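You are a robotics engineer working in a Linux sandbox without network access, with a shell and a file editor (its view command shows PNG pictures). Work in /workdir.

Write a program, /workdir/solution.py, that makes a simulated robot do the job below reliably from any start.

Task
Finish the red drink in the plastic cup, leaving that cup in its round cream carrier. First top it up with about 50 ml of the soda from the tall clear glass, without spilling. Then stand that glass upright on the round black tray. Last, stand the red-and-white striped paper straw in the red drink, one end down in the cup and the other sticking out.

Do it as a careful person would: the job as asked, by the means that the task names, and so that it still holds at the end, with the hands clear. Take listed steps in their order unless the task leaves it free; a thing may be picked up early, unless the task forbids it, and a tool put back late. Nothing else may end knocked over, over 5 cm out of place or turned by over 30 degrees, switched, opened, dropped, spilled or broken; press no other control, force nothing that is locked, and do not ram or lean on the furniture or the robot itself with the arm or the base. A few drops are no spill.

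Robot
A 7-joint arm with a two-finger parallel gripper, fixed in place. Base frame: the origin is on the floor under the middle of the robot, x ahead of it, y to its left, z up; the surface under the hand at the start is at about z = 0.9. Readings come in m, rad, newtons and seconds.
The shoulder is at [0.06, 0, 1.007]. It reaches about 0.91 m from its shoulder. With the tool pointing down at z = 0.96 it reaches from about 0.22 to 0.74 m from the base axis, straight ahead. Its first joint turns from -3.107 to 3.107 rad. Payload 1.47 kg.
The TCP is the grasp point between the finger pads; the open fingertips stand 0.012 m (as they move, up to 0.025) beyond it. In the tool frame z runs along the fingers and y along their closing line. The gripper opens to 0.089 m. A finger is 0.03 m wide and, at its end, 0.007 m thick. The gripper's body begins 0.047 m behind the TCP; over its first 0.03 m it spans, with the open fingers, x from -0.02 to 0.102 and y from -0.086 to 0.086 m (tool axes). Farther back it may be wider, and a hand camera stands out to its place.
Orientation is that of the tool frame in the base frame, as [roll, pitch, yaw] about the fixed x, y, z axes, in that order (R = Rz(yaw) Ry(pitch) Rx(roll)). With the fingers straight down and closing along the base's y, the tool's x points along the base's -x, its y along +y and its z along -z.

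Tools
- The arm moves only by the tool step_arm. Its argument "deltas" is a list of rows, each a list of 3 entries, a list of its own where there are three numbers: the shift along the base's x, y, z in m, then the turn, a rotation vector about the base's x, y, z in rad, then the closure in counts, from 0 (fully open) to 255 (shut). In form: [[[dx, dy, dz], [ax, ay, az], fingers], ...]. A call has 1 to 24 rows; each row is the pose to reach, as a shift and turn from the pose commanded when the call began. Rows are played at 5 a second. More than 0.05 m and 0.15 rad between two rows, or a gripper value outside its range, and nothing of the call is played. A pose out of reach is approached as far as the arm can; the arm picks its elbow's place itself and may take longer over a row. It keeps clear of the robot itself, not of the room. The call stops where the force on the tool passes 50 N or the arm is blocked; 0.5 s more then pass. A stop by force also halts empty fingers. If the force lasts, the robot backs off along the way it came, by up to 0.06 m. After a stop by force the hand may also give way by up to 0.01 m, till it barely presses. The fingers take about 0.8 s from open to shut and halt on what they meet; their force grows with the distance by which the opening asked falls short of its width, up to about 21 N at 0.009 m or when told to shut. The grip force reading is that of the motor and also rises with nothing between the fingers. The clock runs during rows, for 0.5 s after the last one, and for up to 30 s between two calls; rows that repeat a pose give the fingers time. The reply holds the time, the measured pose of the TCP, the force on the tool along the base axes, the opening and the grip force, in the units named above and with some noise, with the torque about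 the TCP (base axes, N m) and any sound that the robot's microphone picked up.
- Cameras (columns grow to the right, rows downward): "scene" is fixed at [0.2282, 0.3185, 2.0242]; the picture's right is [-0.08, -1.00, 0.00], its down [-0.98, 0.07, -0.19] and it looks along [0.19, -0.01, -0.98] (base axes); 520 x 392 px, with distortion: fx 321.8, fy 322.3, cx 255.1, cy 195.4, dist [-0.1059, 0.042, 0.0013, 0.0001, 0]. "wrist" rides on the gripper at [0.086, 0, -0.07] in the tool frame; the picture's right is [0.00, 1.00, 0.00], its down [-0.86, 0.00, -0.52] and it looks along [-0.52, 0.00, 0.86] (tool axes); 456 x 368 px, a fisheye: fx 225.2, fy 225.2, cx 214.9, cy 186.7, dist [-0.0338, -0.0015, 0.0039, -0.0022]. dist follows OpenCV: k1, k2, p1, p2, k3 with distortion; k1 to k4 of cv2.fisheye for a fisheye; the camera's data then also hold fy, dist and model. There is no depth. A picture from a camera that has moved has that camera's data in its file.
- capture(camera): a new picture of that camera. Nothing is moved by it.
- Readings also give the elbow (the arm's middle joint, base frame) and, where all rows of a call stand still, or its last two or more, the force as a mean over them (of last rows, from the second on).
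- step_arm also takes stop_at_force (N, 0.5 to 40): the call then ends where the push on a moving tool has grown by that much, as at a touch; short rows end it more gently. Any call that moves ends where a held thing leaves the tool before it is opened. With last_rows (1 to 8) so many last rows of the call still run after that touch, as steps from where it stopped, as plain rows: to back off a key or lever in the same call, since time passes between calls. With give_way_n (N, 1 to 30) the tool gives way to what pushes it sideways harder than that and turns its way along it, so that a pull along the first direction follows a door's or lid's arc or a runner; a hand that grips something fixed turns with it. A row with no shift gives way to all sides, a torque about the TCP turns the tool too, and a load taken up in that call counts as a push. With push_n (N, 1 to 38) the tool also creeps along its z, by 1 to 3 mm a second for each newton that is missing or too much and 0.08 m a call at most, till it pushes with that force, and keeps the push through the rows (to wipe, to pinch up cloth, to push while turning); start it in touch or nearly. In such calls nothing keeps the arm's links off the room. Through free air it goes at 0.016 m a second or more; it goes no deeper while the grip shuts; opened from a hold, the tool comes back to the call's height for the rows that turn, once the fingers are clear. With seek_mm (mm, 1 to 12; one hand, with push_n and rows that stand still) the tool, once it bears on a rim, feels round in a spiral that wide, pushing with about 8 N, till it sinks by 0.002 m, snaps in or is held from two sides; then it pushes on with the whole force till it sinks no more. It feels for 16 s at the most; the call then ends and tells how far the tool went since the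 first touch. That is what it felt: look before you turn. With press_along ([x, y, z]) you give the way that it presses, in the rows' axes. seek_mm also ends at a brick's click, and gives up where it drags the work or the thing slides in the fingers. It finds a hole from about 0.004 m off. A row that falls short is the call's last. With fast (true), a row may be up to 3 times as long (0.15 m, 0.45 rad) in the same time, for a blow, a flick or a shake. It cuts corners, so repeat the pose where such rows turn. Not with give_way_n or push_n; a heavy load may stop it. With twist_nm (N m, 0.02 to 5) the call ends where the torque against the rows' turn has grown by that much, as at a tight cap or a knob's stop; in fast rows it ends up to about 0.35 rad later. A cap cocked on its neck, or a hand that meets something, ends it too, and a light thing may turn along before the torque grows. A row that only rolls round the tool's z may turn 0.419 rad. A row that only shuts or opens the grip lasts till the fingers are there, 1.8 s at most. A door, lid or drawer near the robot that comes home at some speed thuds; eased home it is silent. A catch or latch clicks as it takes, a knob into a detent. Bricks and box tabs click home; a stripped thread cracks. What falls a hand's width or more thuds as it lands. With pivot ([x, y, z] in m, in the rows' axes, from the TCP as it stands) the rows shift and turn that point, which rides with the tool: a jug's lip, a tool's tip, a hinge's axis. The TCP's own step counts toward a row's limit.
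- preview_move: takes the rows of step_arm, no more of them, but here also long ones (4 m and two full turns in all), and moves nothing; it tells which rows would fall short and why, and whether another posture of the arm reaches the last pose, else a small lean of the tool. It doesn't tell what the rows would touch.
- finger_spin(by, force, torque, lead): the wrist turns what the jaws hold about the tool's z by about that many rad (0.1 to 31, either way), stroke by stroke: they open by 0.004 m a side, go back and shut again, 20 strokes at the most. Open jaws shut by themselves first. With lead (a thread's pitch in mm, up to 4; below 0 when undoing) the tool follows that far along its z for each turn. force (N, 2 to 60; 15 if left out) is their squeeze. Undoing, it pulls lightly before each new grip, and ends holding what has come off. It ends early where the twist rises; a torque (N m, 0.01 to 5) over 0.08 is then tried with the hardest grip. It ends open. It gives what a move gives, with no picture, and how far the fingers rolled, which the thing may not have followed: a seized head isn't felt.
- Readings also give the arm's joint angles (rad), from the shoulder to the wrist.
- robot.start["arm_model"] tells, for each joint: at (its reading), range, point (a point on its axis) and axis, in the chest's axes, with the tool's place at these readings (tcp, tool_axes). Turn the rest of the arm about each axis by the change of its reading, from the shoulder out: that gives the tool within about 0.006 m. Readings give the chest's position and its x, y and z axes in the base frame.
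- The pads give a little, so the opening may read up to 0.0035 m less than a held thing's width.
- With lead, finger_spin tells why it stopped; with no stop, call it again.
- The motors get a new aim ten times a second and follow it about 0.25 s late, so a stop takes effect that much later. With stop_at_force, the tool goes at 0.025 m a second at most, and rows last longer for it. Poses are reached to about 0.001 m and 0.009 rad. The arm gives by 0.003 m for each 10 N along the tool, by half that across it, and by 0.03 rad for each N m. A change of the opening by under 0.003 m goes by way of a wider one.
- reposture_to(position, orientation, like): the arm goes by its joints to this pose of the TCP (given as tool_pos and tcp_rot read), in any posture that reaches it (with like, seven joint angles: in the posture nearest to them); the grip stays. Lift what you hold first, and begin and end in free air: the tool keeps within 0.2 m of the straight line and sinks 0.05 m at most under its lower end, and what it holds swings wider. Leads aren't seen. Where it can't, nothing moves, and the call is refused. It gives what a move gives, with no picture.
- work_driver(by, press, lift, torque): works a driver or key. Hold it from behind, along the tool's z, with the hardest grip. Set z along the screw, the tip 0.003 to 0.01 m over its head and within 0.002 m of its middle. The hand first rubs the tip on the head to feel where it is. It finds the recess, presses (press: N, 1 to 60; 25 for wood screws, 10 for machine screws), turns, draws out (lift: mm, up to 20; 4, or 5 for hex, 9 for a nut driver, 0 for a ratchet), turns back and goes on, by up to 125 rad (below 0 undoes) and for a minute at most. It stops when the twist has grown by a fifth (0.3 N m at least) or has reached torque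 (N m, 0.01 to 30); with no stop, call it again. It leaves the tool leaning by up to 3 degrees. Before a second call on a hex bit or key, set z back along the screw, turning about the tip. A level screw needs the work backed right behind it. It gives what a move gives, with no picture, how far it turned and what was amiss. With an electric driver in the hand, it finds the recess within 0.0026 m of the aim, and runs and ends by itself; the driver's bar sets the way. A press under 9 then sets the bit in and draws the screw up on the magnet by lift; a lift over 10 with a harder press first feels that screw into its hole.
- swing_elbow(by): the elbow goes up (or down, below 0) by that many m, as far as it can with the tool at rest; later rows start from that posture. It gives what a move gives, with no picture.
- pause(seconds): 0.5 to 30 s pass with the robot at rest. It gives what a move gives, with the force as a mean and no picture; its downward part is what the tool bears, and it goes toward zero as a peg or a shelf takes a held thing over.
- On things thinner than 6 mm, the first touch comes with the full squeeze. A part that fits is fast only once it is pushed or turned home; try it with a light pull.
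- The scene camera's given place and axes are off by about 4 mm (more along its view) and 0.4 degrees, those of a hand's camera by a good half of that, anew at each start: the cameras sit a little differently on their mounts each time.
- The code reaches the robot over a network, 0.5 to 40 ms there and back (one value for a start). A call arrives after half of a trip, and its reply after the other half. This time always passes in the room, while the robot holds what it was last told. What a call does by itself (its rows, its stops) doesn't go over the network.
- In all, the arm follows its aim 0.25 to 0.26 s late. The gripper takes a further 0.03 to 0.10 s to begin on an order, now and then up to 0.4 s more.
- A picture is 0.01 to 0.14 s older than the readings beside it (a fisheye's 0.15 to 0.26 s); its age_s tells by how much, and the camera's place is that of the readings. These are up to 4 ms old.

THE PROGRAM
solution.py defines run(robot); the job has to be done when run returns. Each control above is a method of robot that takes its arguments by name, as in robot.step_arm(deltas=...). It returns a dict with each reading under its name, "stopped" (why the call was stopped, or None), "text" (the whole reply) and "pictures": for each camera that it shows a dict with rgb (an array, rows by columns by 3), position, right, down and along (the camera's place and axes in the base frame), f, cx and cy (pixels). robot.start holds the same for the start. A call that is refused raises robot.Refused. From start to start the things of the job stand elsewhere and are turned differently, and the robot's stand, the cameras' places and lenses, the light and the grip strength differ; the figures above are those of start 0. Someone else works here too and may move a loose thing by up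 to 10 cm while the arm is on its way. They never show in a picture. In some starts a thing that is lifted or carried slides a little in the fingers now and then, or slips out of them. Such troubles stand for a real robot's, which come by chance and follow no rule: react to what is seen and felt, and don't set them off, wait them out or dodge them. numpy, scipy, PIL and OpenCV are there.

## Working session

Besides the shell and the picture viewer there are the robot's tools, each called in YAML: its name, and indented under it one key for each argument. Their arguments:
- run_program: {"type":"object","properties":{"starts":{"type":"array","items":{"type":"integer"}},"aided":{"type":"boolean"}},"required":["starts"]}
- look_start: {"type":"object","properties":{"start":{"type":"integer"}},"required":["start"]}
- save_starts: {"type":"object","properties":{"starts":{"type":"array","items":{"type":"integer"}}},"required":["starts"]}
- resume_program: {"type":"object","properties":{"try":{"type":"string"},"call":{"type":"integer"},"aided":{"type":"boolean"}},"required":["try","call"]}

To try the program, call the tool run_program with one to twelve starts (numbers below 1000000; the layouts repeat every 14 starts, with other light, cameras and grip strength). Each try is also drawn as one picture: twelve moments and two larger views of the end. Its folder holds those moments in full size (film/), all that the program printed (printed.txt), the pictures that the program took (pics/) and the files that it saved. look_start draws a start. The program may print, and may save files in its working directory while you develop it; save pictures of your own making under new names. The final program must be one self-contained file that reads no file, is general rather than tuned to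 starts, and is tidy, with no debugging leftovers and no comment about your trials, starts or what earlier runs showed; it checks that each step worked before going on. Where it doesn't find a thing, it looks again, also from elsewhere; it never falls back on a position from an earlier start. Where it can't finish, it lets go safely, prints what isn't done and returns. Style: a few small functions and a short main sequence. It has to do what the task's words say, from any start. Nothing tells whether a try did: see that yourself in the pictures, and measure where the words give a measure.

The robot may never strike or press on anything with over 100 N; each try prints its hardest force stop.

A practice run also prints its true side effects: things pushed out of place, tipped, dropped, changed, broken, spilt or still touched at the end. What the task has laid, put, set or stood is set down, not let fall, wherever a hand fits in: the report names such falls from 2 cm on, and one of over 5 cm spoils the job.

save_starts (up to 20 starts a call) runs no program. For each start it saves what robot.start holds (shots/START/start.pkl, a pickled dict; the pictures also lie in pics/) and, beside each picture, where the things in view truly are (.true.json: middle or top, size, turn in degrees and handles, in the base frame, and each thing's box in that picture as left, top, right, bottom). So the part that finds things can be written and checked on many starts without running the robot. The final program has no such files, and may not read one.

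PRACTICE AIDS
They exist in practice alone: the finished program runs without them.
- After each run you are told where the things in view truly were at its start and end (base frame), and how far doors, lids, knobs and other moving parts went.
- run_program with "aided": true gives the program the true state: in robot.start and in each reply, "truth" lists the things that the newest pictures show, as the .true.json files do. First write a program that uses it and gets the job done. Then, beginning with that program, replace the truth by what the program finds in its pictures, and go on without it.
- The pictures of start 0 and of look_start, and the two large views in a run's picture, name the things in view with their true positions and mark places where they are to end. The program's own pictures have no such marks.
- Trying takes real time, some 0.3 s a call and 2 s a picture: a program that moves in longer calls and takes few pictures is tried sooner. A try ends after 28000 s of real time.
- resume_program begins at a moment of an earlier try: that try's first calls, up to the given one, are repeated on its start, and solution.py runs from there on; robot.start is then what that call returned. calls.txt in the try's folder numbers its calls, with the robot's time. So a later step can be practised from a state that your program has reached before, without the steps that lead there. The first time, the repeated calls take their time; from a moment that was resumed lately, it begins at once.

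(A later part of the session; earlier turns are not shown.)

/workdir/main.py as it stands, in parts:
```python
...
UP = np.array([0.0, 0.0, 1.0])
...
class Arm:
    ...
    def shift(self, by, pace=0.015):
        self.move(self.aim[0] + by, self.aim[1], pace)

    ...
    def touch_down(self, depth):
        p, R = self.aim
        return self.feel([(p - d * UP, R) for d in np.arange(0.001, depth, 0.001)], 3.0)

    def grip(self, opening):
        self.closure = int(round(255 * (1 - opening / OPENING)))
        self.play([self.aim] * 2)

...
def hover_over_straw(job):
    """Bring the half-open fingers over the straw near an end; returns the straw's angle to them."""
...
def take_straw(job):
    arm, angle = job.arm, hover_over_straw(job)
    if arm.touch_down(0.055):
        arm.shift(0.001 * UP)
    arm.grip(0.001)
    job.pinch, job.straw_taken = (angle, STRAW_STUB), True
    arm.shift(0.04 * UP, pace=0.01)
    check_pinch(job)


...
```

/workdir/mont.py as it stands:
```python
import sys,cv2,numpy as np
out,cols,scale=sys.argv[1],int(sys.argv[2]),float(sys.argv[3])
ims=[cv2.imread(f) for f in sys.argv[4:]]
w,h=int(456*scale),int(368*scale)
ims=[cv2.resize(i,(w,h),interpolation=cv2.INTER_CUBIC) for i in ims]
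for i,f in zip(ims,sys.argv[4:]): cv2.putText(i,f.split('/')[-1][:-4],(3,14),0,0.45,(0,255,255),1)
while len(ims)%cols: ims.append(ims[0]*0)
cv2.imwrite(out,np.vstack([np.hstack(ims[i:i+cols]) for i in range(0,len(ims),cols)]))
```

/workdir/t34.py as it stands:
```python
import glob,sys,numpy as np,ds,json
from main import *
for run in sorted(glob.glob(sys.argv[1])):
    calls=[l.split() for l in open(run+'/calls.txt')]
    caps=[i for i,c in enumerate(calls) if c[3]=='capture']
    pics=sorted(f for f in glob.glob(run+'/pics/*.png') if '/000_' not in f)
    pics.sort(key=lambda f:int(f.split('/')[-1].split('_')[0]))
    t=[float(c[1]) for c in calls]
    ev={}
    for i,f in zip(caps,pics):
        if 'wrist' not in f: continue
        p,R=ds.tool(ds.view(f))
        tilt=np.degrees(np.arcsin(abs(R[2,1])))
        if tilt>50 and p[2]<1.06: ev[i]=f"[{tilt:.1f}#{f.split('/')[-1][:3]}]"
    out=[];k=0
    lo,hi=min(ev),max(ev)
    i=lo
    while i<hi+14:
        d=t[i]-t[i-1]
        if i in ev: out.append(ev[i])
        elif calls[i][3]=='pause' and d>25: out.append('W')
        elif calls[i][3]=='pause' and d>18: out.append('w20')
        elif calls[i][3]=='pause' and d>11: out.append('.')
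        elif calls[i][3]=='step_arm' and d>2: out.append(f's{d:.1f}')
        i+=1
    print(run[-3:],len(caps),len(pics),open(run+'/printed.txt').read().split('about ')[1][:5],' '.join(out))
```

run_program:
  starts: [1,7,10,12,3,131,140,116]
  aided: true

```text
start 1: the program ran to its end; ended at 870 s after 493 calls; force stops 0; side effects: none; picture: runs/031_start1/film.png
truly, at the start (base frame, m): tall glass middle [0.585, 0.463, 0.975], turned -157.0 degrees; red cup middle [0.709, 0.204, 0.911], turned -44.0 degrees; tray top [0.355, 0.666, 0.904], turned -47.0 degrees; paper straw middle [0.241, 0.356, 0.903], turned -27.0 degrees
truly, at the end (base frame, m): tall glass middle [0.352, 0.67, 0.979], turned -132.0 degrees; red cup middle [0.709, 0.204, 0.911], turned -44.0 degrees; tray top [0.355, 0.666, 0.904], turned -47.0 degrees; paper straw middle [0.522, 0.313, 0.903], turned -98.0 degrees; lane one cup carrier middle [0.708, 0.205, 0.836], slid to 0.587 (shut 0.0, open 0.587); round tray middle [0.355, 0.666, 0.912], turned -47.0 degrees
truly, parts that move: lane one cup carrier slides from 0 (shut) to 587 (open) mm: 587 at the start, 587 to 587 on the way, 587 at the end
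PINCH A up held z0 0.9251 dz 0.7 w 5.9 F [-0.1] w2 5.9
let_go: the arm stopped: stopped in row 15: the held thing left the tool; the commanded pose is now the measured one
PINCH B up slip z0 0.9251 dz 0.0 w 5.7 F [0.3] w2 0.0
PINCH C up held z0 0.9249 dz 0.3 w 5.6 F [ 0.5  0.2 -0.  -0.1] w2 5.6
PINCH A skew held z0 0.9284 dz 0.8 w 5.4 F [-0.1] w2 5.4
PINCH B skew held z0 0.9283 dz 0.5 w 5.6 F [1.5] w2 5.6
PINCH C skew miss z0 0.9282 dz 5.1 w 0.0 F [0.9 0.4 1.5 4.4] w2 0.0
PINCH A up held z0 0.9250 dz 0.9 w 5.6 F [0.1] w2 5.6
let_go: the arm stopped: stopped in row 15: the held thing left the tool; the commanded pose is now the measured one
PINCH B up held z0 0.9251 dz 0.0 w 5.8 F [0.3] w2 5.8
PINCH C up held z0 0.9251 dz 0.2 w 6.0 F [ 0.7  0.5 -0.  -0.1] w2 6.0
let_go: the arm stopped: stopped in row 2: the held thing left the tool; the commanded pose is now the measured one
PINCH A skew held z0 0.9280 dz 2.2 w 5.6 F [0.2] w2 5.6
PINCH B skew held z0 0.9282 dz -0.1 w 5.6 F [0.6] w2 5.6
let_go: the arm stopped: stopped in row 1: the held thing left the tool; the commanded pose is now the measured one
PINCH C skew held z0 0.9281 dz 0.8 w 5.5 F [0.4 0.3 0.4 0.6] w2 5.5
PINCH A up slip z0 0.9250 dz 1.0 w 5.3 F [0.] w2 0.2
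PINCH B up slip z0 0.9251 dz 0.0 w 5.1 F [0.4] the arm stopped: stopped in row 7: the h
PINCH C up slip z0 0.9249 dz 0.3 w 5.3 F [ 0.7  0.2 -0.1 -0.2] w2 5.3 the arm stopped: stopped in row 1: the h
PINCH A skew held z0 0.9282 dz -0.1 w 5.7 F [-0.] w2 5.7
PINCH B skew miss z0 0.9284 dz 4.5 w 0.1 F [4.7] the arm stopped: stopped in row 4: the h
PINCH C skew held z0 0.9284 dz 0.3 w 6.6 F [0.7 0.6 1.  2.2] w2 5.7

start 7: the program ran to its end; ended at 941 s after 544 calls; force stops 0; side effects: none; picture: runs/031_start7/film.png
truly, at the start (base frame, m): tall glass middle [0.595, 0.217, 0.975], turned 1.0 degrees; red cup middle [0.744, 0.098, 0.911], turned -44.0 degrees; tray top [0.295, 0.575, 0.905], turned 49.0 degrees; paper straw middle [0.41, 0.243, 0.903], turned -29.0 degrees
truly, at the end (base frame, m): tall glass middle [0.294, 0.568, 0.98], turned 41.0 degrees; red cup middle [0.744, 0.098, 0.911], turned -44.0 degrees; tray top [0.295, 0.575, 0.905], turned 49.0 degrees; paper straw middle [0.585, 0.248, 0.903], turned 97.0 degrees; lane one cup carrier middle [0.743, 0.099, 0.836], slid to 0.587 (shut 0.0, open 0.587)
truly, parts that move: lane one cup carrier slides from 0 (shut) to 587 (open) mm: 587 at the start, 587 to 587 on the way, 587 at the end
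glass_to_tray: the glass has slid too far in the fingers
PINCH A up ?  the straw has been moved
PINCH B up held z0 0.9250 dz -0.1 w 5.5 F [0.2] w2 5.5
PINCH C up held z0 0.9249 dz 0.3 w 5.6 F [ 0.6  0.3 -0.1 -0.1] w2 5.6
PINCH A skew slip z0 0.9285 dz 0.4 w 5.7 F [0.1] w2 5.7
PINCH B skew held z0 0.9284 dz 1.0 w 5.6 F [1.8] w2 5.6
let_go: the arm stopped: stopped in row 1: the held thing left the tool; the commanded pose is now the measured one
PINCH C skew held z0 0.9282 dz 0.8 w 6.0 F [0.7 0.3 0.6 2.4] w2 5.9
PINCH A up held z0 0.9249 dz 1.0 w 5.5 F [0.] w2 5.5
PINCH B up slip z0 0.9249 dz 0.1 w 5.9 F [0.3] w2 5.9 the arm stopped: stopped in row 12: the 
PINCH C up held z0 0.9249 dz 0.5 w 5.6 F [0.9 0.4 0.  0.2] w2 5.6
let_go: the arm stopped: stopped in row 13: the held thing left the tool; the commanded pose is now the measured one
PINCH A skew slip z0 0.9281 dz 1.7 w 5.6 F [0.7] the arm stopped: stopped in row 7: the h
PINCH B skew slip z0 0.9283 dz -0.2 w 5.8 F [0.2] w2 5.8 the arm stopped: stopped in row 9: the h
PINCH C skew held z0 0.9282 dz 1.2 w 5.6 F [0.8 0.3 1.1 2.2] w2 5.6
PINCH A up held z0 0.9252 dz 0.9 w 5.4 F [0.1] w2 5.4
PINCH B up slip z0 0.9249 dz 0.0 w 5.6 F [0.8] w2 5.6 the arm stopped: stopped in row 3: the h
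PINCH C up held z0 0.9252 dz 0.1 w 5.6 F [ 0.6  0.4  0.  -0.1] w2 5.6
PINCH A skew held z0 0.9283 dz 1.2 w 5.6 F [-0.1] w2 5.6
PINCH B skew held z0 0.9283 dz 0.8 w 6.0 F [1.7] w2 6.0
PINCH C skew slip z0 0.9284 dz 0.2 w 5.6 F [0.6 0.4 0.2 0. ] w2 5.6 the arm stopped: stopped in row 4: the h

start 10: the program ran to its end; ended at 850 s after 485 calls; force stops 0; side effects: none; picture: runs/031_start10/film.png
truly, at the start (base frame, m): tall glass middle [0.411, -0.268, 0.975], turned 163.0 degrees; red cup middle [0.545, -0.458, 0.911], turned -89.0 degrees; tray top [0.675, 0.162, 0.905], turned 160.0 degrees; paper straw middle [0.292, -0.11, 0.903], turned 59.0 degrees
truly, at the end (base frame, m): tall glass middle [0.68, 0.162, 0.979], turned -142.0 degrees; red cup middle [0.545, -0.458, 0.911], turned -89.0 degrees; tray top [0.675, 0.162, 0.904], turned 160.0 degrees; paper straw middle [0.56, -0.155, 0.903], turned 154.0 degrees
truly, parts that move: lane one cup carrier slides from 0 (shut) to 587 (open) mm: 587 at the start, 587 to 587 on the way, 587 at the end
PINCH A up held z0 0.9250 dz 0.9 w 5.8 F [-0.2] w2 5.8
let_go: the arm stopped: stopped in row 3: the held thing left the tool; the commanded pose is now the measured one
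PINCH B up held z0 0.9249 dz 0.0 w 5.6 F [0.5] w2 5.6
PINCH C up slip z0 0.9252 dz 0.2 w 5.8 F [ 0.5  0.2  0.1 -0.2] the arm stopped: stopped in row 7: the h
PINCH A skew held z0 0.9281 dz 1.1 w 5.4 F [0.] w2 5.4
PINCH B skew miss z0 0.9283 dz 4.9 w 0.1 F [5.1] the arm stopped: stopped in row 4: the h
PINCH C skew slip z0 0.9282 dz 1.0 w 6.1 F [0.6 0.1 1.  2.2] w2 5.5 the arm stopped: stopped in row 1: the h
PINCH A up held z0 0.9248 dz 1.3 w 5.7 F [0.3] w2 5.7
let_go: the arm stopped: stopped in row 3: the held thing left the tool; the commanded pose is now the measured one
PINCH B up slip z0 0.9250 dz -0.1 w 5.5 F [0.3] the arm stopped: stopped in row 7: the h
PINCH C up held z0 0.9250 dz 0.2 w 5.5 F [ 0.9 -0.  -0.2 -0.1] w2 5.5
PINCH A skew miss z0 0.9280 dz 5.0 w 0.1 F [3.3] the arm stopped: stopped in row 4: the h
PINCH B skew held z0 0.9283 dz 0.5 w 6.0 F [1.2] w2 5.6
PINCH C skew slip z0 0.9282 dz 1.3 w 5.5 F [0.6 0.6 1.2 2.6] w2 5.5 the arm stopped: stopped in row 1: the h
PINCH A up held z0 0.9251 dz 0.9 w 5.5 F [-0.3] w2 5.5
PINCH B up slip z0 0.9249 dz 0.2 w 5.6 F [0.1] w2 0.0
PINCH C up held z0 0.9250 dz 0.3 w 5.6 F [ 0.8  0.2 -0.1 -0.1] w2 5.6
let_go: the arm stopped: stopped in row 12: the held thing left the tool; the commanded pose is now the measured one
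PINCH A skew slip z0 0.9281 dz 1.5 w 5.9 F [0.4] the arm stopped: stopped in row 7: the h
PINCH B skew slip z0 0.9282 dz 0.0 w 5.5 F [0.5] the arm stopped: stopped in row 7: the h
PINCH C skew slip z0 0.9281 dz 0.5 w 6.1 F [0.6 0.1 0.7 2.4] w2 5.6 the arm stopped: stopped in row 4: the h

start 12: the program ran to its end; ended at 1017 s after 539 calls; force stops 0; side effects: none; picture: runs/031_start12/film.png
truly, at the start (base frame, m): tall glass middle [0.428, 0.255, 0.975], turned -88.0 degrees; red cup middle [0.709, 0.133, 0.911], turned -44.0 degrees; tray top [0.259, 0.687, 0.905], turned 51.0 degrees; paper straw middle [0.461, 0.177, 0.903], turned -132.0 degrees
truly, at the end (base frame, m): tall glass middle [0.261, 0.69, 0.98], turned -49.0 degrees; red cup middle [0.709, 0.133, 0.911], turned -44.0 degrees; tray top [0.258, 0.687, 0.905], turned 51.0 degrees; paper straw middle [0.53, 0.301, 0.903], turned -98.0 degrees; lane one cup carrier middle [0.708, 0.134, 0.836], slid to 0.587 (shut 0.0, open 0.587)
truly, parts that move: lane one cup carrier slides from 0 (shut) to 587 (open) mm: 587 at the start, 587 to 587 on the way, 587 at the end
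PINCH A up held z0 0.9250 dz 1.4 w 5.6 F [0.1] w2 5.6
PINCH B up held z0 0.9252 dz -0.1 w 5.7 F [0.1] w2 5.7
PINCH C up held z0 0.9250 dz 0.3 w 5.6 F [ 0.7  0.1 -0.2 -0.1] w2 5.6
PINCH A skew held z0 0.9283 dz 1.6 w 5.7 F [1.4] w2 5.7
PINCH B skew held z0 0.9282 dz 1.4 w 5.6 F [2.3] w2 5.6
PINCH C skew held z0 0.9282 dz 1.1 w 6.1 F [0.7 0.2 1.5 2.8] w2 5.5
PINCH A up held z0 0.9249 dz 1.0 w 5.7 F [-0.2] w2 5.7
PINCH B up held z0 0.9248 dz 0.0 w 5.4 F [0.4] w2 5.4
PINCH C up held z0 0.9252 dz 0.2 w 5.5 F [ 0.5  0.3 -0.   0.5] w2 5.5
PINCH A skew held z0 0.9284 dz 1.0 w 5.8 F [-0.2] w2 5.8
PINCH B skew held z0 0.9281 dz 0.0 w 5.5 F [0.4] w2 5.5
PINCH C skew held z0 0.9281 dz 0.8 w 6.5 F [0.7 0.2 1.5 2.5] w2 5.6
PINCH A up held z0 0.9250 dz 1.1 w 5.8 F [-0.1] w2 5.8
PINCH B up held z0 0.9251 dz 0.0 w 5.6 F [0.4] w2 5.6
PINCH C up held z0 0.9251 dz 0.2 w 5.5 F [1.  0.2 0.2 0. ] w2 5.5
PINCH A skew miss z0 0.9283 dz 4.7 w 0.0 F [4.1] the arm stopped: stopped in row 4: the h
PINCH B skew held z0 0.9283 dz 0.5 w 5.3 F [1.3] w2 5.3
PINCH C skew held z0 0.9282 dz 0.2 w 5.6 F [0.9 0.3 0.2 0.2] w2 5.6

start 3: the program ran to its end; ended at 1021 s after 531 calls; force stops 0; side effects: none; picture: runs/031_start3/film.png
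truly, at the start (base frame, m): tall glass middle [0.711, 0.459, 0.975], turned -79.0 degrees; red cup middle [0.709, 0.133, 0.911], turned -44.0 degrees; tray top [0.255, 0.582, 0.905], turned 37.0 degrees; paper straw middle [0.502, 0.248, 0.903], turned 128.0 degrees
truly, at the end (base frame, m): tall glass middle [0.252, 0.578, 0.98], turned -42.0 degrees; red cup middle [0.709, 0.133, 0.911], turned -44.0 degrees; tray top [0.255, 0.582, 0.905], turned 37.0 degrees; paper straw middle [0.546, 0.278, 0.903], turned -103.0 degrees; lane one cup carrier middle [0.708, 0.134, 0.836], slid to 0.587 (shut 0.0, open 0.587)
truly, parts that move: lane one cup carrier slides from 0 (shut) to 587 (open) mm: 587 at the start, 587 to 587 on the way, 587 at the end
PINCH A up held z0 0.9251 dz 1.0 w 5.8 F [-0.1] w2 5.8
PINCH B up held z0 0.9249 dz 0.2 w 5.5 F [0.4] w2 5.5
PINCH C up held z0 0.9250 dz 0.2 w 5.4 F [ 0.4  0.2 -0.3  0.2] w2 5.4
PINCH A skew miss z0 0.9282 dz 5.1 w 0.1 F [2.2] w2 0.1
PINCH B skew held z0 0.9283 dz 1.2 w 5.7 F [1.8] w2 5.7
PINCH C skew slip z0 0.9282 dz 2.9 w 5.4 F [0.9 0.1 2.6 4.7] the arm stopped: stopped in row 5: the h
PINCH A up held z0 0.9251 dz 1.0 w 5.9 F [0.7] w2 5.9
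PINCH B up held z0 0.9250 dz 0.1 w 5.5 F [0.4] w2 5.5
PINCH C up held z0 0.9249 dz 0.2 w 5.6 F [ 0.8  0.3  0.  -0.1] w2 5.6
PINCH A skew held z0 0.9282 dz 1.4 w 5.8 F [0.8] w2 5.8
PINCH B skew held z0 0.9282 dz 0.8 w 5.8 F [1.2] w2 5.8
PINCH C skew held z0 0.9281 dz 1.4 w 5.4 F [0.8 0.3 0.7 2.6] w2 5.4
PINCH A up held z0 0.9251 dz 1.0 w 5.7 F [0.] w2 5.7
PINCH B up held z0 0.9250 dz -0.1 w 5.6 F [0.3] w2 5.6
PINCH C up held z0 0.9249 dz 0.4 w 5.8 F [0.7 0.3 0.2 0. ] w2 5.8
PINCH A skew held z0 0.9283 dz 0.9 w 6.0 F [0.1] w2 6.0
PINCH B skew held z0 0.9283 dz 0.9 w 5.9 F [1.7] w2 5.9
PINCH C skew held z0 0.9284 dz 0.4 w 5.6 F [0.4 0.6 0.1 0.4] w2 5.6

start 131: the program ran to its end; ended at 895 s after 499 calls; force stops 0; side effects: none; picture: runs/031_start131/film.png
truly, at the start (base frame, m): tall glass middle [0.525, -0.122, 0.975], turned 9.0 degrees; red cup middle [0.545, -0.408, 0.911], turned -89.0 degrees; tray top [0.379, 0.229, 0.904], turned -93.0 degrees; paper straw middle [0.311, -0.178, 0.903], turned 46.0 degrees
truly, at the end (base frame, m): tall glass middle [0.379, 0.223, 0.979], turned 58.0 degrees; red cup middle [0.545, -0.408, 0.911], turned -89.0 degrees; tray top [0.379, 0.229, 0.904], turned -93.0 degrees; paper straw middle [0.565, -0.23, 0.903], turned 21.0 degrees; lane one cup carrier middle [0.545, -0.406, 0.836], slid to 0.587 (shut 0.0, open 0.587)
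truly, parts that move: lane one cup carrier slides from 0 (shut) to 587 (open) mm: 587 at the start, 587 to 587 on the way, 587 at the end; lane one key slides from 0 (shut) to 4 (open) mm: -0 at the start, -0 to -0 on the way, -0 at the end
PINCH A up miss z0 0.9251 dz 4.7 w 0.0 F [3.9] w2 0.0
PINCH B up slip z0 0.9250 dz -0.1 w 5.5 F [-0.1] the arm stopped: stopped in row 7: the h
PINCH C up held z0 0.9250 dz 0.2 w 5.9 F [0.6 0.2 0.2 0. ] w2 5.9
PINCH A skew slip z0 0.9284 dz 1.6 w 5.5 F [1.] the arm stopped: stopped in row 3: the h
PINCH B skew held z0 0.9281 dz 1.0 w 5.9 F [1.6] w2 5.9
PINCH C skew held z0 0.9283 dz 0.2 w 5.7 F [0.7 0.5 0.3 0.1] w2 5.7
let_go: the arm stopped: stopped in row 3: the held thing left the tool; the commanded pose is now the measured one
PINCH A up held z0 0.9251 dz 0.9 w 5.6 F [-0.1] w2 5.6
PINCH B up slip z0 0.9249 dz 0.1 w 5.6 F [0.3] w2 5.6 the arm stopped: stopped in row 16: the 
PINCH C up slip z0 0.9252 dz 0.2 w 5.4 F [ 0.7  0.2  0.1 -0.1] the arm stopped: stopped in row 7: the h
PINCH A skew slip z0 0.9284 dz 1.0 w 5.2 F [0.4] the arm stopped: stopped in row 7: the h
PINCH B skew held z0 0.9281 dz 1.5 w 5.9 F [1.5] w2 5.9
PINCH C skew held z0 0.9282 dz 1.7 w 6.1 F [0.6 0.3 1.6 3. ] w2 5.3
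PINCH A up slip z0 0.9248 dz 1.1 w 5.5 F [0.1] w2 5.5 the arm stopped: stopped in row 11: the 
PINCH B up slip z0 0.9247 dz 0.5 w 5.4 F [0.] w2 5.4 the arm stopped: stopped in row 16: the 
PINCH C up slip z0 0.9248 dz 0.2 w 5.7 F [ 0.3  0.5 -0.1 -0. ] the arm stopped: stopped in row 7: the h
PINCH A skew held z0 0.9284 dz 0.8 w 5.8 F [0.] w2 5.8
PINCH B skew held z0 0.9283 dz 1.3 w 5.6 F [2.5] w2 5.6
PINCH C skew held z0 0.9281 dz 1.4 w 6.1 F [0.5 0.3 1.5 2.8] w2 5.5

start 140: the program ran to its end; ended at 934 s after 509 calls; force stops 0; side effects: none; picture: runs/031_start140/film.png
truly, at the start (base frame, m): tall glass middle [0.546, 0.437, 0.975], turned -32.0 degrees; red cup middle [0.709, 0.204, 0.911], turned -44.0 degrees; tray top [0.235, 0.618, 0.905], turned 147.0 degrees; paper straw middle [0.443, 0.25, 0.903], turned 166.0 degrees
truly, at the end (base frame, m): tall glass middle [0.226, 0.633, 0.979], turned 1.0 degrees; red cup middle [0.709, 0.204, 0.911], turned -44.0 degrees; tray top [0.234, 0.618, 0.904], turned 147.0 degrees; paper straw middle [0.517, 0.323, 0.903], turned -93.0 degrees; lane one cup carrier middle [0.708, 0.205, 0.836], slid to 0.587 (shut 0.0, open 0.587)
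truly, parts that move: lane one cup carrier slides from 0 (shut) to 587 (open) mm: 587 at the start, 587 to 587 on the way, 587 at the end
PINCH A up held z0 0.9247 dz 0.6 w 6.0 F [-0.2] w2 6.0
PINCH B up held z0 0.9252 dz 0.1 w 5.7 F [0.5] w2 5.7
PINCH C up slip z0 0.9251 dz 0.3 w 5.5 F [0.7 0.3 0.2 0.2] w2 0.0
PINCH A skew miss z0 0.9284 dz 4.7 w 0.3 F [3.9] the arm stopped: stopped in row 4: the h
PINCH B skew held z0 0.9282 dz 0.6 w 5.8 F [1.3] w2 5.8
PINCH C skew held z0 0.9284 dz 1.1 w 5.8 F [0.8 0.1 1.4 2.9] w2 5.4
PINCH A up held z0 0.9251 dz 0.9 w 5.7 F [-0.] w2 5.7
PINCH B up slip z0 0.9251 dz 0.0 w 5.8 F [-0.] w2 5.8 the arm stopped: stopped in row 3: the h
PINCH C up held z0 0.9248 dz 0.2 w 5.5 F [1.1 0.2 0.2 0. ] w2 5.5
PINCH A skew miss z0 0.9282 dz 4.7 w 0.1 F [4.] the arm stopped: stopped in row 4: the h
PINCH B skew held z0 0.9283 dz 0.0 w 5.8 F [0.2] w2 5.8
let_go: the arm stopped: stopped in row 1: the held thing left the tool; the commanded pose is now the measured one
PINCH C skew held z0 0.9285 dz 0.9 w 5.9 F [0.5 0.4 1.  3. ] w2 5.5
PINCH A up held z0 0.9250 dz 0.7 w 5.6 F [-0.3] w2 5.6
PINCH B up held z0 0.9251 dz -0.1 w 5.7 F [0.2] w2 5.7
PINCH C up slip z0 0.9250 dz -0.1 w 5.3 F [ 0.7  0.3 -0.1  0.4] w2 0.1
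PINCH A skew held z0 0.9282 dz 1.0 w 5.4 F [0.4] w2 5.4
PINCH B skew held z0 0.9282 dz 0.2 w 5.5 F [0.3] w2 5.5
PINCH C skew held z0 0.9283 dz 0.2 w 5.7 F [0.7 0.3 0.1 0.3] w2 5.7

start 116: the program ran to its end; ended at 880 s after 500 calls; force stops 0; side effects: none; picture: runs/031_start116/film.png
truly, at the start (base frame, m): tall glass middle [0.45, -0.096, 0.975], turned 94.0 degrees; red cup middle [0.545, -0.408, 0.911], turned -89.0 degrees; tray top [0.502, 0.219, 0.904], turned -83.0 degrees; paper straw middle [0.325, -0.093, 0.903], turned -128.0 degrees
truly, at the end (base frame, m): tall glass middle [0.504, 0.216, 0.979], turned 134.0 degrees; red cup middle [0.545, -0.408, 0.911], turned -89.0 degrees; tray top [0.502, 0.219, 0.904], turned -83.0 degrees; paper straw middle [0.572, -0.216, 0.903], turned -154.0 degrees; lane one cup carrier middle [0.545, -0.406, 0.836], slid to 0.587 (shut 0.0, open 0.587)
truly, parts that move: lane one cup carrier slides from 0 (shut) to 587 (open) mm: 587 at the start, 587 to 587 on the way, 587 at the end
PINCH A up ?  the straw has been moved
PINCH B up held z0 0.9251 dz 0.0 w 5.6 F [0.1] w2 5.6
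PINCH C up held z0 0.9250 dz 0.1 w 5.7 F [0.6 0.1 0.1 0. ] w2 5.7
PINCH A skew held z0 0.9285 dz 0.6 w 5.4 F [-0.] w2 5.4
let_go: the arm stopped: stopped in row 1: the held thing left the tool; the commanded pose is now the measured one
PINCH B skew held z0 0.9282 dz -0.1 w 5.8 F [0.3] w2 5.8
let_go: the arm stopped: stopped in row 1: the held thing left the tool; the commanded pose is now the measured one
PINCH C skew held z0 0.9283 dz 0.2 w 5.5 F [0.3 0.2 0.2 0.1] w2 5.5
PINCH A up slip z0 0.9250 dz 1.2 w 5.6 F [-0.2] the arm stopped: stopped in row 7: the h
PINCH B up held z0 0.9250 dz 0.2 w 5.5 F [0.5] w2 5.5
let_go: the arm stopped: stopped in row 6: the held thing left the tool; the commanded pose is now the measured one
PINCH C up held z0 0.9248 dz 0.3 w 5.8 F [ 0.6  0.4 -0.1 -0. ] w2 5.8
PINCH A skew slip z0 0.9284 dz 1.2 w 5.6 F [0.9] w2 0.0
PINCH B skew held z0 0.9281 dz 1.1 w 5.5 F [1.8] w2 5.5
PINCH C skew slip z0 0.9284 dz 0.2 w 5.6 F [ 0.6  0.3  0.2 -0.2] w2 5.6 the arm stopped: stopped in row 4: the h
PINCH A up held z0 0.9251 dz 1.0 w 5.5 F [-0.1] w2 5.5
let_go: the arm stopped: stopped in row 1: the held thing left the tool; the commanded pose is now the measured one
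PINCH B up held z0 0.9248 dz 0.0 w 5.7 F [0.4] w2 5.7
PINCH C up held z0 0.9250 dz 0.2 w 5.7 F [ 0.7  0.5 -0.2  0.2] w2 5.7
PINCH A skew miss z0 0.9283 dz 4.3 w 0.2 F [3.8] the arm stopped: stopped in row 4: the h
PINCH B skew slip z0 0.9284 dz -0.1 w 5.5 F [0.9] w2 5.5
PINCH C skew held z0 0.9281 dz 0.4 w 5.5 F [0.7 0.4 0.3 0.6] w2 5.5
```

```bash
cd /workdir && python - <<'E'
s=open('main.py').read()
a='''    arm, angle = job.arm, hover_over_straw(job)
    if arm.touch_down(0.055):
        arm.shift(0.001 * UP)
    arm.grip(0.001)
'''
b='''    """Pinch the straw with the fingertips on the counter, closing by steps so as not to ride over it."""
    arm, angle = job.arm, hover_over_straw(job)
    arm.touch_down(0.055)
    for opening in (0.02, 0.013, 0.007, 0.001):
        arm.grip(opening)
'''
assert s.count(a)==1
open('main.py','w').write(s.replace(a,b))
E
diff main_v7.py main.py; awk 'length>120' main.py; python -c "import main" && cp main.py solution.py && cp main.py main_v8.py; grep -c "truth\|open(" solution.py
```

```text
35a36,38
> # Ways to pinch the straw, best first: the fingers' angle from upright and their skew to the straw's line.
> PINCHES = np.radians([(0, 0), (15, 0), (-15, 0), (30, 0), (-30, 0), (-45, 0),
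>                       (-45, 20), (-45, -20), (-45, 40), (-45, -40)])
809c812
< def lying_pose(middle, heading, angle=0.0, stub=STRAW_STUB):
---
> def lying_pose(middle, heading, angle=0.0, stub=STRAW_STUB, skew=0.0):
811c814
<     R = tool_axes(heading, np.pi / 2 + angle)
---
>     R = tool_axes(heading + skew, np.pi / 2 + angle)
831c834
<     """Heading and angle for a pinch near an end of the straw, with the fingers as upright as the reach allows."""
---
>     """Heading, angle and skew of the best pinch near an end of the straw that the reach allows."""
835,836c838,839
<         for angle in np.radians([0, 15, -15, 30, -30]):
<             poses = lambda h: [lying_pose(middle + lift * UP, h, angle) for lift in (0, 0.04)]
---
>         for angle, skew in PINCHES:
>             poses = lambda h: [lying_pose(middle + lift * UP, h, angle, skew=skew) for lift in (0, 0.04)]
839c842
<                 return heading, angle
---
>                 return heading, angle, skew
860,861c863,864
<     heading, angle = plan_pinch(job, middle)
<     p, R = lying_pose(middle, heading, angle)
---
>     heading, angle, skew = plan_pinch(job, middle)
>     p, R = lying_pose(middle, heading, angle, skew=skew)
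863a867,868
>     if skew:
>         return angle
876a882
>     """Pinch the straw with the fingertips on the counter, closing by steps so as not to ride over it."""
878,880c884,886
<     if arm.touch_down(0.055):
<         arm.shift(0.001 * UP)
<     arm.grip(0.001)
---
>     arm.touch_down(0.055)
>     for opening in (0.02, 0.013, 0.007, 0.001):
>         arm.grip(opening)
0
```

run_program:
  starts: [148,149,150,151,152,153,154,155,156,157,158,159]

```text
start 148: the program ran to its end; ended at 1048 s after 233 calls; force stops 0; side effects: none; picture: runs/032_start148/film.png
truly, at the start (base frame, m): tall glass middle [0.484, 0.383, 0.975], turned 143.0 degrees; red cup middle [0.709, 0.133, 0.911], turned -44.0 degrees; tray top [0.21, 0.561, 0.905], turned -136.0 degrees; paper straw middle [0.358, 0.316, 0.903], turned 14.0 degrees
truly, at the end (base frame, m): tall glass middle [0.22, 0.572, 0.979], turned 176.0 degrees; red cup middle [0.709, 0.133, 0.911], turned -44.0 degrees; tray top [0.21, 0.561, 0.904], turned -136.0 degrees; paper straw middle [0.683, 0.133, 0.948], turned -179.0 degrees; lane one cup carrier middle [0.708, 0.134, 0.836], slid to 0.587 (shut 0.0, open 0.587)
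truly, parts that move: lane one cup carrier slides from 0 (shut) to 587 (open) mm: 587 at the start, 587 to 587 on the way, 587 at the end
about 52 ml of soda poured
done

start 149: the program ran to its end; ended at 1210 s after 369 calls; force stops 0; side effects: none; picture: runs/032_start149/film.png
truly, at the start (base frame, m): tall glass middle [0.462, 0.392, 0.975], turned 141.0 degrees; red cup middle [0.709, 0.133, 0.911], turned -44.0 degrees; tray top [0.113, 0.47, 0.904], turned -135.0 degrees; paper straw middle [0.332, 0.262, 0.903], turned 67.0 degrees
truly, at the end (base frame, m): tall glass middle [0.111, 0.461, 0.979], turned -176.0 degrees; red cup middle [0.709, 0.133, 0.911], turned -44.0 degrees; tray top [0.113, 0.47, 0.904], turned -135.0 degrees; paper straw middle [0.682, 0.131, 0.948], turned -2.0 degrees; lane one cup carrier middle [0.708, 0.134, 0.836], slid to 0.587 (shut 0.0, open 0.587)
truly, parts that move: lane one cup carrier slides from 0 (shut) to 587 (open) mm: 587 at the start, 587 to 587 on the way, 587 at the end
about 46 ml of soda poured
straw_to_cup: the straw is not in the fingers
straw_to_cup: the straw has been moved
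straw_to_cup: the straw is not in the fingers
straw_to_cup: the arm stopped: stopped in row 14: the held thing left the tool; the commanded pose is now the measured one
done

start 150: the program ran to its end; ended at 961 s after 225 calls; force stops 0; side effects: none; picture: runs/032_start150/film.png
truly, at the start (base frame, m): tall glass middle [0.411, -0.268, 0.975], turned 163.0 degrees; red cup middle [0.545, -0.458, 0.911], turned -89.0 degrees; tray top [0.675, 0.162, 0.905], turned 160.0 degrees; paper straw middle [0.292, -0.11, 0.903], turned 59.0 degrees
truly, at the end (base frame, m): tall glass middle [0.676, 0.165, 0.979], turned -142.0 degrees; red cup middle [0.545, -0.458, 0.911], turned -89.0 degrees; tray top [0.675, 0.162, 0.904], turned 160.0 degrees; paper straw middle [0.531, -0.435, 0.948], turned 126.0 degrees; lane one cup carrier middle [0.545, -0.456, 0.836], slid to 0.587 (shut 0.0, open 0.587)
truly, parts that move: lane one cup carrier slides from 0 (shut) to 587 (open) mm: 587 at the start, 587 to 587 on the way, 587 at the end; lane one key slides from 0 (shut) to 4 (open) mm: -0 at the start, -0 to -0 on the way, -0 at the end
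about 49 ml of soda poured
done

start 151: the program ran to its end; ended at 1071 s after 258 calls; force stops 0; side effects: none; picture: runs/032_start151/film.png
truly, at the start (base frame, m): tall glass middle [0.666, 0.385, 0.975], turned 16.0 degrees; red cup middle [0.708, 0.134, 0.911], turned 157.0 degrees; tray top [0.136, 0.447, 0.904], turned 130.0 degrees; paper straw middle [0.327, 0.198, 0.903], turned 95.0 degrees
truly, at the end (base frame, m): tall glass middle [0.144, 0.442, 0.979], turned 71.0 degrees; red cup middle [0.708, 0.134, 0.911], turned 157.0 degrees; tray top [0.136, 0.447, 0.904], turned 130.0 degrees; paper straw middle [0.683, 0.127, 0.948], turned -171.0 degrees; lane one cup carrier middle [0.708, 0.134, 0.836], slid to 0.587 (shut 0.0, open 0.587)
truly, parts that move: lane one cup carrier slides from 0 (shut) to 587 (open) mm: 587 at the start, 587 to 587 on the way, 587 at the end
about 48 ml of soda poured
straw_to_cup: the straw is not in the fingers
done

start 152: the program ran to its end; ended at 1135 s after 238 calls; force stops 0; side effects: none; picture: runs/032_start152/film.png
truly, at the start (base frame, m): tall glass middle [0.428, 0.255, 0.975], turned -89.0 degrees; red cup middle [0.709, 0.133, 0.911], turned -44.0 degrees; tray top [0.259, 0.687, 0.905], turned 51.0 degrees; paper straw middle [0.461, 0.177, 0.903], turned -132.0 degrees
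truly, at the end (base frame, m): tall glass middle [0.253, 0.7, 0.98], turned -56.0 degrees; red cup middle [0.709, 0.133, 0.911], turned -44.0 degrees; tray top [0.259, 0.687, 0.905], turned 51.0 degrees; paper straw middle [0.683, 0.134, 0.948], turned 0.0 degrees; lane one cup carrier middle [0.708, 0.134, 0.836], slid to 0.587 (shut 0.0, open 0.587)
truly, parts that move: lane one cup carrier slides from 0 (shut) to 587 (open) mm: 587 at the start, 587 to 587 on the way, 587 at the end
about 50 ml of soda poured
done

start 153: the program ran to its end; ended at 1177 s after 319 calls; force stops 0; side effects: none; picture: runs/032_start153/film.png
truly, at the start (base frame, m): tall glass middle [0.538, 0.387, 0.975], turned -94.0 degrees; red cup middle [0.709, 0.133, 0.911], turned -44.0 degrees; tray top [0.146, 0.465, 0.904], turned 36.0 degrees; paper straw middle [0.389, 0.255, 0.903], turned 56.0 degrees; round tray middle [0.146, 0.465, 0.912], turned 36.0 degrees
truly, at the end (base frame, m): tall glass middle [0.144, 0.462, 0.979], turned -50.0 degrees; red cup middle [0.709, 0.133, 0.911], turned -44.0 degrees; tray top [0.146, 0.465, 0.904], turned 36.0 degrees; paper straw middle [0.683, 0.135, 0.948], turned -178.0 degrees; lane one cup carrier middle [0.708, 0.134, 0.836], slid to 0.587 (shut 0.0, open 0.587)
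truly, parts that move: lane one cup carrier slides from 0 (shut) to 587 (open) mm: 587 at the start, 587 to 587 on the way, 587 at the end
top_up: the glass has slid too far in the fingers
top_up: the glass has slid too far in the fingers
about 50 ml of soda poured
done

start 154: the program ran to its end; ended at 951 s after 220 calls; force stops 0; side effects: none; picture: runs/032_start154/film.png
truly, at the start (base frame, m): tall glass middle [0.547, 0.436, 0.975], turned -33.0 degrees; red cup middle [0.709, 0.203, 0.911], turned -44.0 degrees; tray top [0.235, 0.618, 0.905], turned 147.0 degrees; paper straw middle [0.443, 0.25, 0.903], turned 166.0 degrees; round tray middle [0.235, 0.618, 0.913], turned 147.0 degrees
truly, at the end (base frame, m): tall glass middle [0.241, 0.609, 0.979], turned -2.0 degrees; red cup middle [0.709, 0.203, 0.911], turned -44.0 degrees; tray top [0.235, 0.618, 0.904], turned 147.0 degrees; paper straw middle [0.683, 0.202, 0.948], turned 6.0 degrees; lane one cup carrier middle [0.708, 0.204, 0.836], slid to 0.587 (shut 0.0, open 0.587)
truly, parts that move: lane one cup carrier slides from 0 (shut) to 587 (open) mm: 587 at the start, 587 to 587 on the way, 587 at the end
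about 52 ml of soda poured
done

start 155: the program ran to its end; ended at 971 s after 222 calls; force stops 0; side effects: none; picture: runs/032_start155/film.png
truly, at the start (base frame, m): tall glass middle [0.585, 0.463, 0.975], turned -157.0 degrees; red cup middle [0.709, 0.204, 0.911], turned -44.0 degrees; tray top [0.355, 0.666, 0.904], turned -47.0 degrees; paper straw middle [0.241, 0.356, 0.903], turned -27.0 degrees
truly, at the end (base frame, m): tall glass middle [0.347, 0.664, 0.979], turned -133.0 degrees; red cup middle [0.709, 0.204, 0.911], turned -44.0 degrees; tray top [0.355, 0.666, 0.904], turned -47.0 degrees; paper straw middle [0.682, 0.2, 0.947], turned 7.0 degrees; lane one cup carrier middle [0.708, 0.205, 0.836], slid to 0.587 (shut 0.0, open 0.587)
truly, parts that move: lane one cup carrier slides from 0 (shut) to 587 (open) mm: 587 at the start, 587 to 587 on the way, 587 at the end
about 49 ml of soda poured
done

start 156: the program ran to its end; ended at 976 s after 223 calls; force stops 0; side effects: none; picture: runs/032_start156/film.png
truly, at the start (base frame, m): tall glass middle [0.419, 0.393, 0.975], turned 8.0 degrees; red cup middle [0.674, 0.168, 0.911], turned -44.0 degrees; tray top [0.268, 0.659, 0.905], turned 32.0 degrees; paper straw middle [0.253, 0.344, 0.903], turned -46.0 degrees
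truly, at the end (base frame, m): tall glass middle [0.269, 0.665, 0.979], turned 33.0 degrees; red cup middle [0.674, 0.168, 0.911], turned -44.0 degrees; tray top [0.268, 0.659, 0.904], turned 32.0 degrees; paper straw middle [0.647, 0.167, 0.948], turned 1.0 degrees; lane one cup carrier middle [0.672, 0.169, 0.836], slid to 0.587 (shut 0.0, open 0.587)
truly, parts that move: lane one cup carrier slides from 0 (shut) to 587 (open) mm: 587 at the start, 587 to 587 on the way, 587 at the end
about 43 ml of soda poured
done

start 157: the program ran to its end; ended at 921 s after 219 calls; force stops 0; side effects: none; picture: runs/032_start157/film.png
truly, at the start (base frame, m): tall glass middle [0.711, 0.459, 0.975], turned -79.0 degrees; red cup middle [0.709, 0.133, 0.911], turned -44.0 degrees; tray top [0.255, 0.582, 0.905], turned 37.0 degrees; paper straw middle [0.502, 0.248, 0.903], turned 128.0 degrees
truly, at the end (base frame, m): tall glass middle [0.255, 0.599, 0.979], turned -42.0 degrees; red cup middle [0.709, 0.133, 0.911], turned -44.0 degrees; tray top [0.255, 0.582, 0.904], turned 37.0 degrees; paper straw middle [0.683, 0.132, 0.948], turned 2.0 degrees; lane one cup carrier middle [0.708, 0.134, 0.836], slid to 0.587 (shut 0.0, open 0.587)
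truly, parts that move: lane one cup carrier slides from 0 (shut) to 587 (open) mm: 587 at the start, 587 to 587 on the way, 587 at the end
about 44 ml of soda poured
done

start 158: the program ran to its end; ended at 982 s after 224 calls; force stops 0; side effects: none; picture: runs/032_start158/film.png
truly, at the start (base frame, m): tall glass middle [0.45, -0.096, 0.975], turned 94.0 degrees; red cup middle [0.545, -0.408, 0.911], turned -89.0 degrees; tray top [0.502, 0.219, 0.904], turned -83.0 degrees; paper straw middle [0.325, -0.093, 0.903], turned -128.0 degrees
truly, at the end (base frame, m): tall glass middle [0.496, 0.212, 0.98], turned 134.0 degrees; red cup middle [0.545, -0.408, 0.911], turned -89.0 degrees; tray top [0.502, 0.219, 0.905], turned -83.0 degrees; paper straw middle [0.531, -0.385, 0.948], turned -50.0 degrees; lane one cup carrier middle [0.545, -0.406, 0.836], slid to 0.587 (shut 0.0, open 0.587)
truly, parts that move: lane one cup carrier slides from 0 (shut) to 587 (open) mm: 587 at the start, 587 to 587 on the way, 587 at the end
about 46 ml of soda poured
done

start 159: the program ran to its end; ended at 1280 s after 274 calls; force stops 0; side effects: none; picture: runs/032_start159/film.png
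truly, at the start (base frame, m): tall glass middle [0.525, -0.122, 0.975], turned 9.0 degrees; red cup middle [0.545, -0.408, 0.911], turned -89.0 degrees; tray top [0.379, 0.229, 0.904], turned -93.0 degrees; paper straw middle [0.311, -0.178, 0.903], turned 46.0 degrees
truly, at the end (base frame, m): tall glass middle [0.38, 0.243, 0.979], turned 62.0 degrees; red cup middle [0.545, -0.408, 0.911], turned -89.0 degrees; tray top [0.379, 0.229, 0.904], turned -93.0 degrees; paper straw middle [0.528, -0.387, 0.948], turned 129.0 degrees; lane one cup carrier middle [0.545, -0.406, 0.836], slid to 0.587 (shut 0.0, open 0.587)
truly, parts that move: lane one cup carrier slides from 0 (shut) to 587 (open) mm: 587 at the start, 587 to 587 on the way, 587 at the end
about 48 ml of soda poured
straw_to_cup: the straw is not in the fingers
done
```

```bash
cd /workdir; cmp solution.py runs/032_start159/solution.py && cmp solution.py main.py && echo same; grep -n "#" solution.py | cut -c1-140; python mont.py /tmp/end32.png 4 0.85 $(for r in runs/032_start*; do ls $r/pics/*wrist.png | tail -1; done); python t34.py 'runs/032_*' | sed 's/\[5[45].*W W W \[7[3-5]/… [7/' | cut -c1-200
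```

```text
same
11:# The things, in m; *_RIM and *_FLOOR are heights in the base frame.
18:# A glass of this weight (N) is full to the lip at this tilt; more tilt lets so many ml run out.
21:# The robot. HAND: spheres (x, y, z, radius) round the open hand, in tool axes.
29:# Outline (y, z) of a finger's back while it holds the glass.
33:# The holds. A "dip" is how far the fingers point below the level; the "stub" is the straw's short end.
36:# Ways to pinch the straw, best first: the fingers' angle from upright and their skew to the straw's line.
51:# ---------------------------------------------------------------- geometry
102:# ---------------------------------------------------------------- the arm
275:# ---------------------------------------------------------------- seeing
481:# ---------------------------------------------------------------- finding and planning
556:# ---------------------------------------------------------------- the glass
810:# ---------------------------------------------------------------- the straw
986:# ---------------------------------------------------------------- the sequence
148 47 47 52 ml … [7.5#150] s3.5 [76.2#155] s3.7 [77.0#159] s3.6 [77.7#163] s3.8 [78.4#168] s3.7 W W W s5.5 W W
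149 71 71 46 ml … [7.0#132] s3.9 [74.7#136] s3.9 [75.5#140] s3.9 [76.2#145] s3.8 [76.9#149] s3.9 W W W [78.0#158] s2.7 W W W s5.3 W W
150 46 46 49 ml … [7.1#135] s3.7 [75.7#139] s3.6 [76.5#143] s3.7 [77.1#148] s3.7 [77.9#152] s3.5 [78.7#156] s3.6 W W W s5.3 W W
151 52 52 48 ml … [7.6#134] s3.9 [75.2#138] s3.7 [76.0#142] s3.9 [76.9#147] s3.9 [77.5#151] s3.9 W W W [78.3#160] s2.5 W W W s5.3 W W
152 49 49 50 ml … [7.0#133] s3.7 [74.8#137] s3.7 [75.5#141] s3.6 [76.2#146] s3.7 [76.9#150] s3.6 W W W [77.6#159] s2.5 W W W [78.0#168] s2.7 W W W s5.3 W W
153 69 69 50 ml … [7.0#238] s3.9 [75.8#243] s3.9 [76.4#247] s3.8 [77.2#251] s3.8 [77.9#256] s3.9 W W W [78.6#265] s2.5 W W W s5.4 W W
154 45 45 52 ml … [7.8#138] s3.5 [75.5#142] s3.7 [76.3#146] s3.7 [77.0#151] s3.5 [77.7#155] s3.7 W W W s5.4 W W
155 45 45 49 ml … [7.0#141] s3.9 [75.7#145] s3.9 [76.8#149] s3.9 [77.5#154] s3.8 [78.3#158] s3.9 W W W s5.3 W W
156 46 46 43 ml … [7.0#142] s3.9 [75.6#146] s3.9 [76.7#150] s3.8 [77.3#155] s3.9 [77.8#159] s3.9 W W W s5.3 W W
157 46 46 44 ml … [7.7#133] s3.7 [74.5#137] s3.6 [75.2#141] s3.7 [76.0#146] s3.7 [76.7#150] s3.5 W W W s5.3 W W
158 45 45 46 ml … [7.1#144] s3.5 [75.9#148] s3.4 [76.2#152] s3.5 [77.0#157] s2.9 [77.7#162] s3.5 W W W s5.4 W W
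159 54 54 48 ml … [7.7#134] s3.6 [75.5#138] s3.6 [75.9#142] s3.7 [76.7#147] s3.8 [77.5#151] s3.6 W W W [78.4#160] s2.7 W W W [78.4#169] s2.6 W W W [78.7#177] s2.6 W W W s5.5 W W
```

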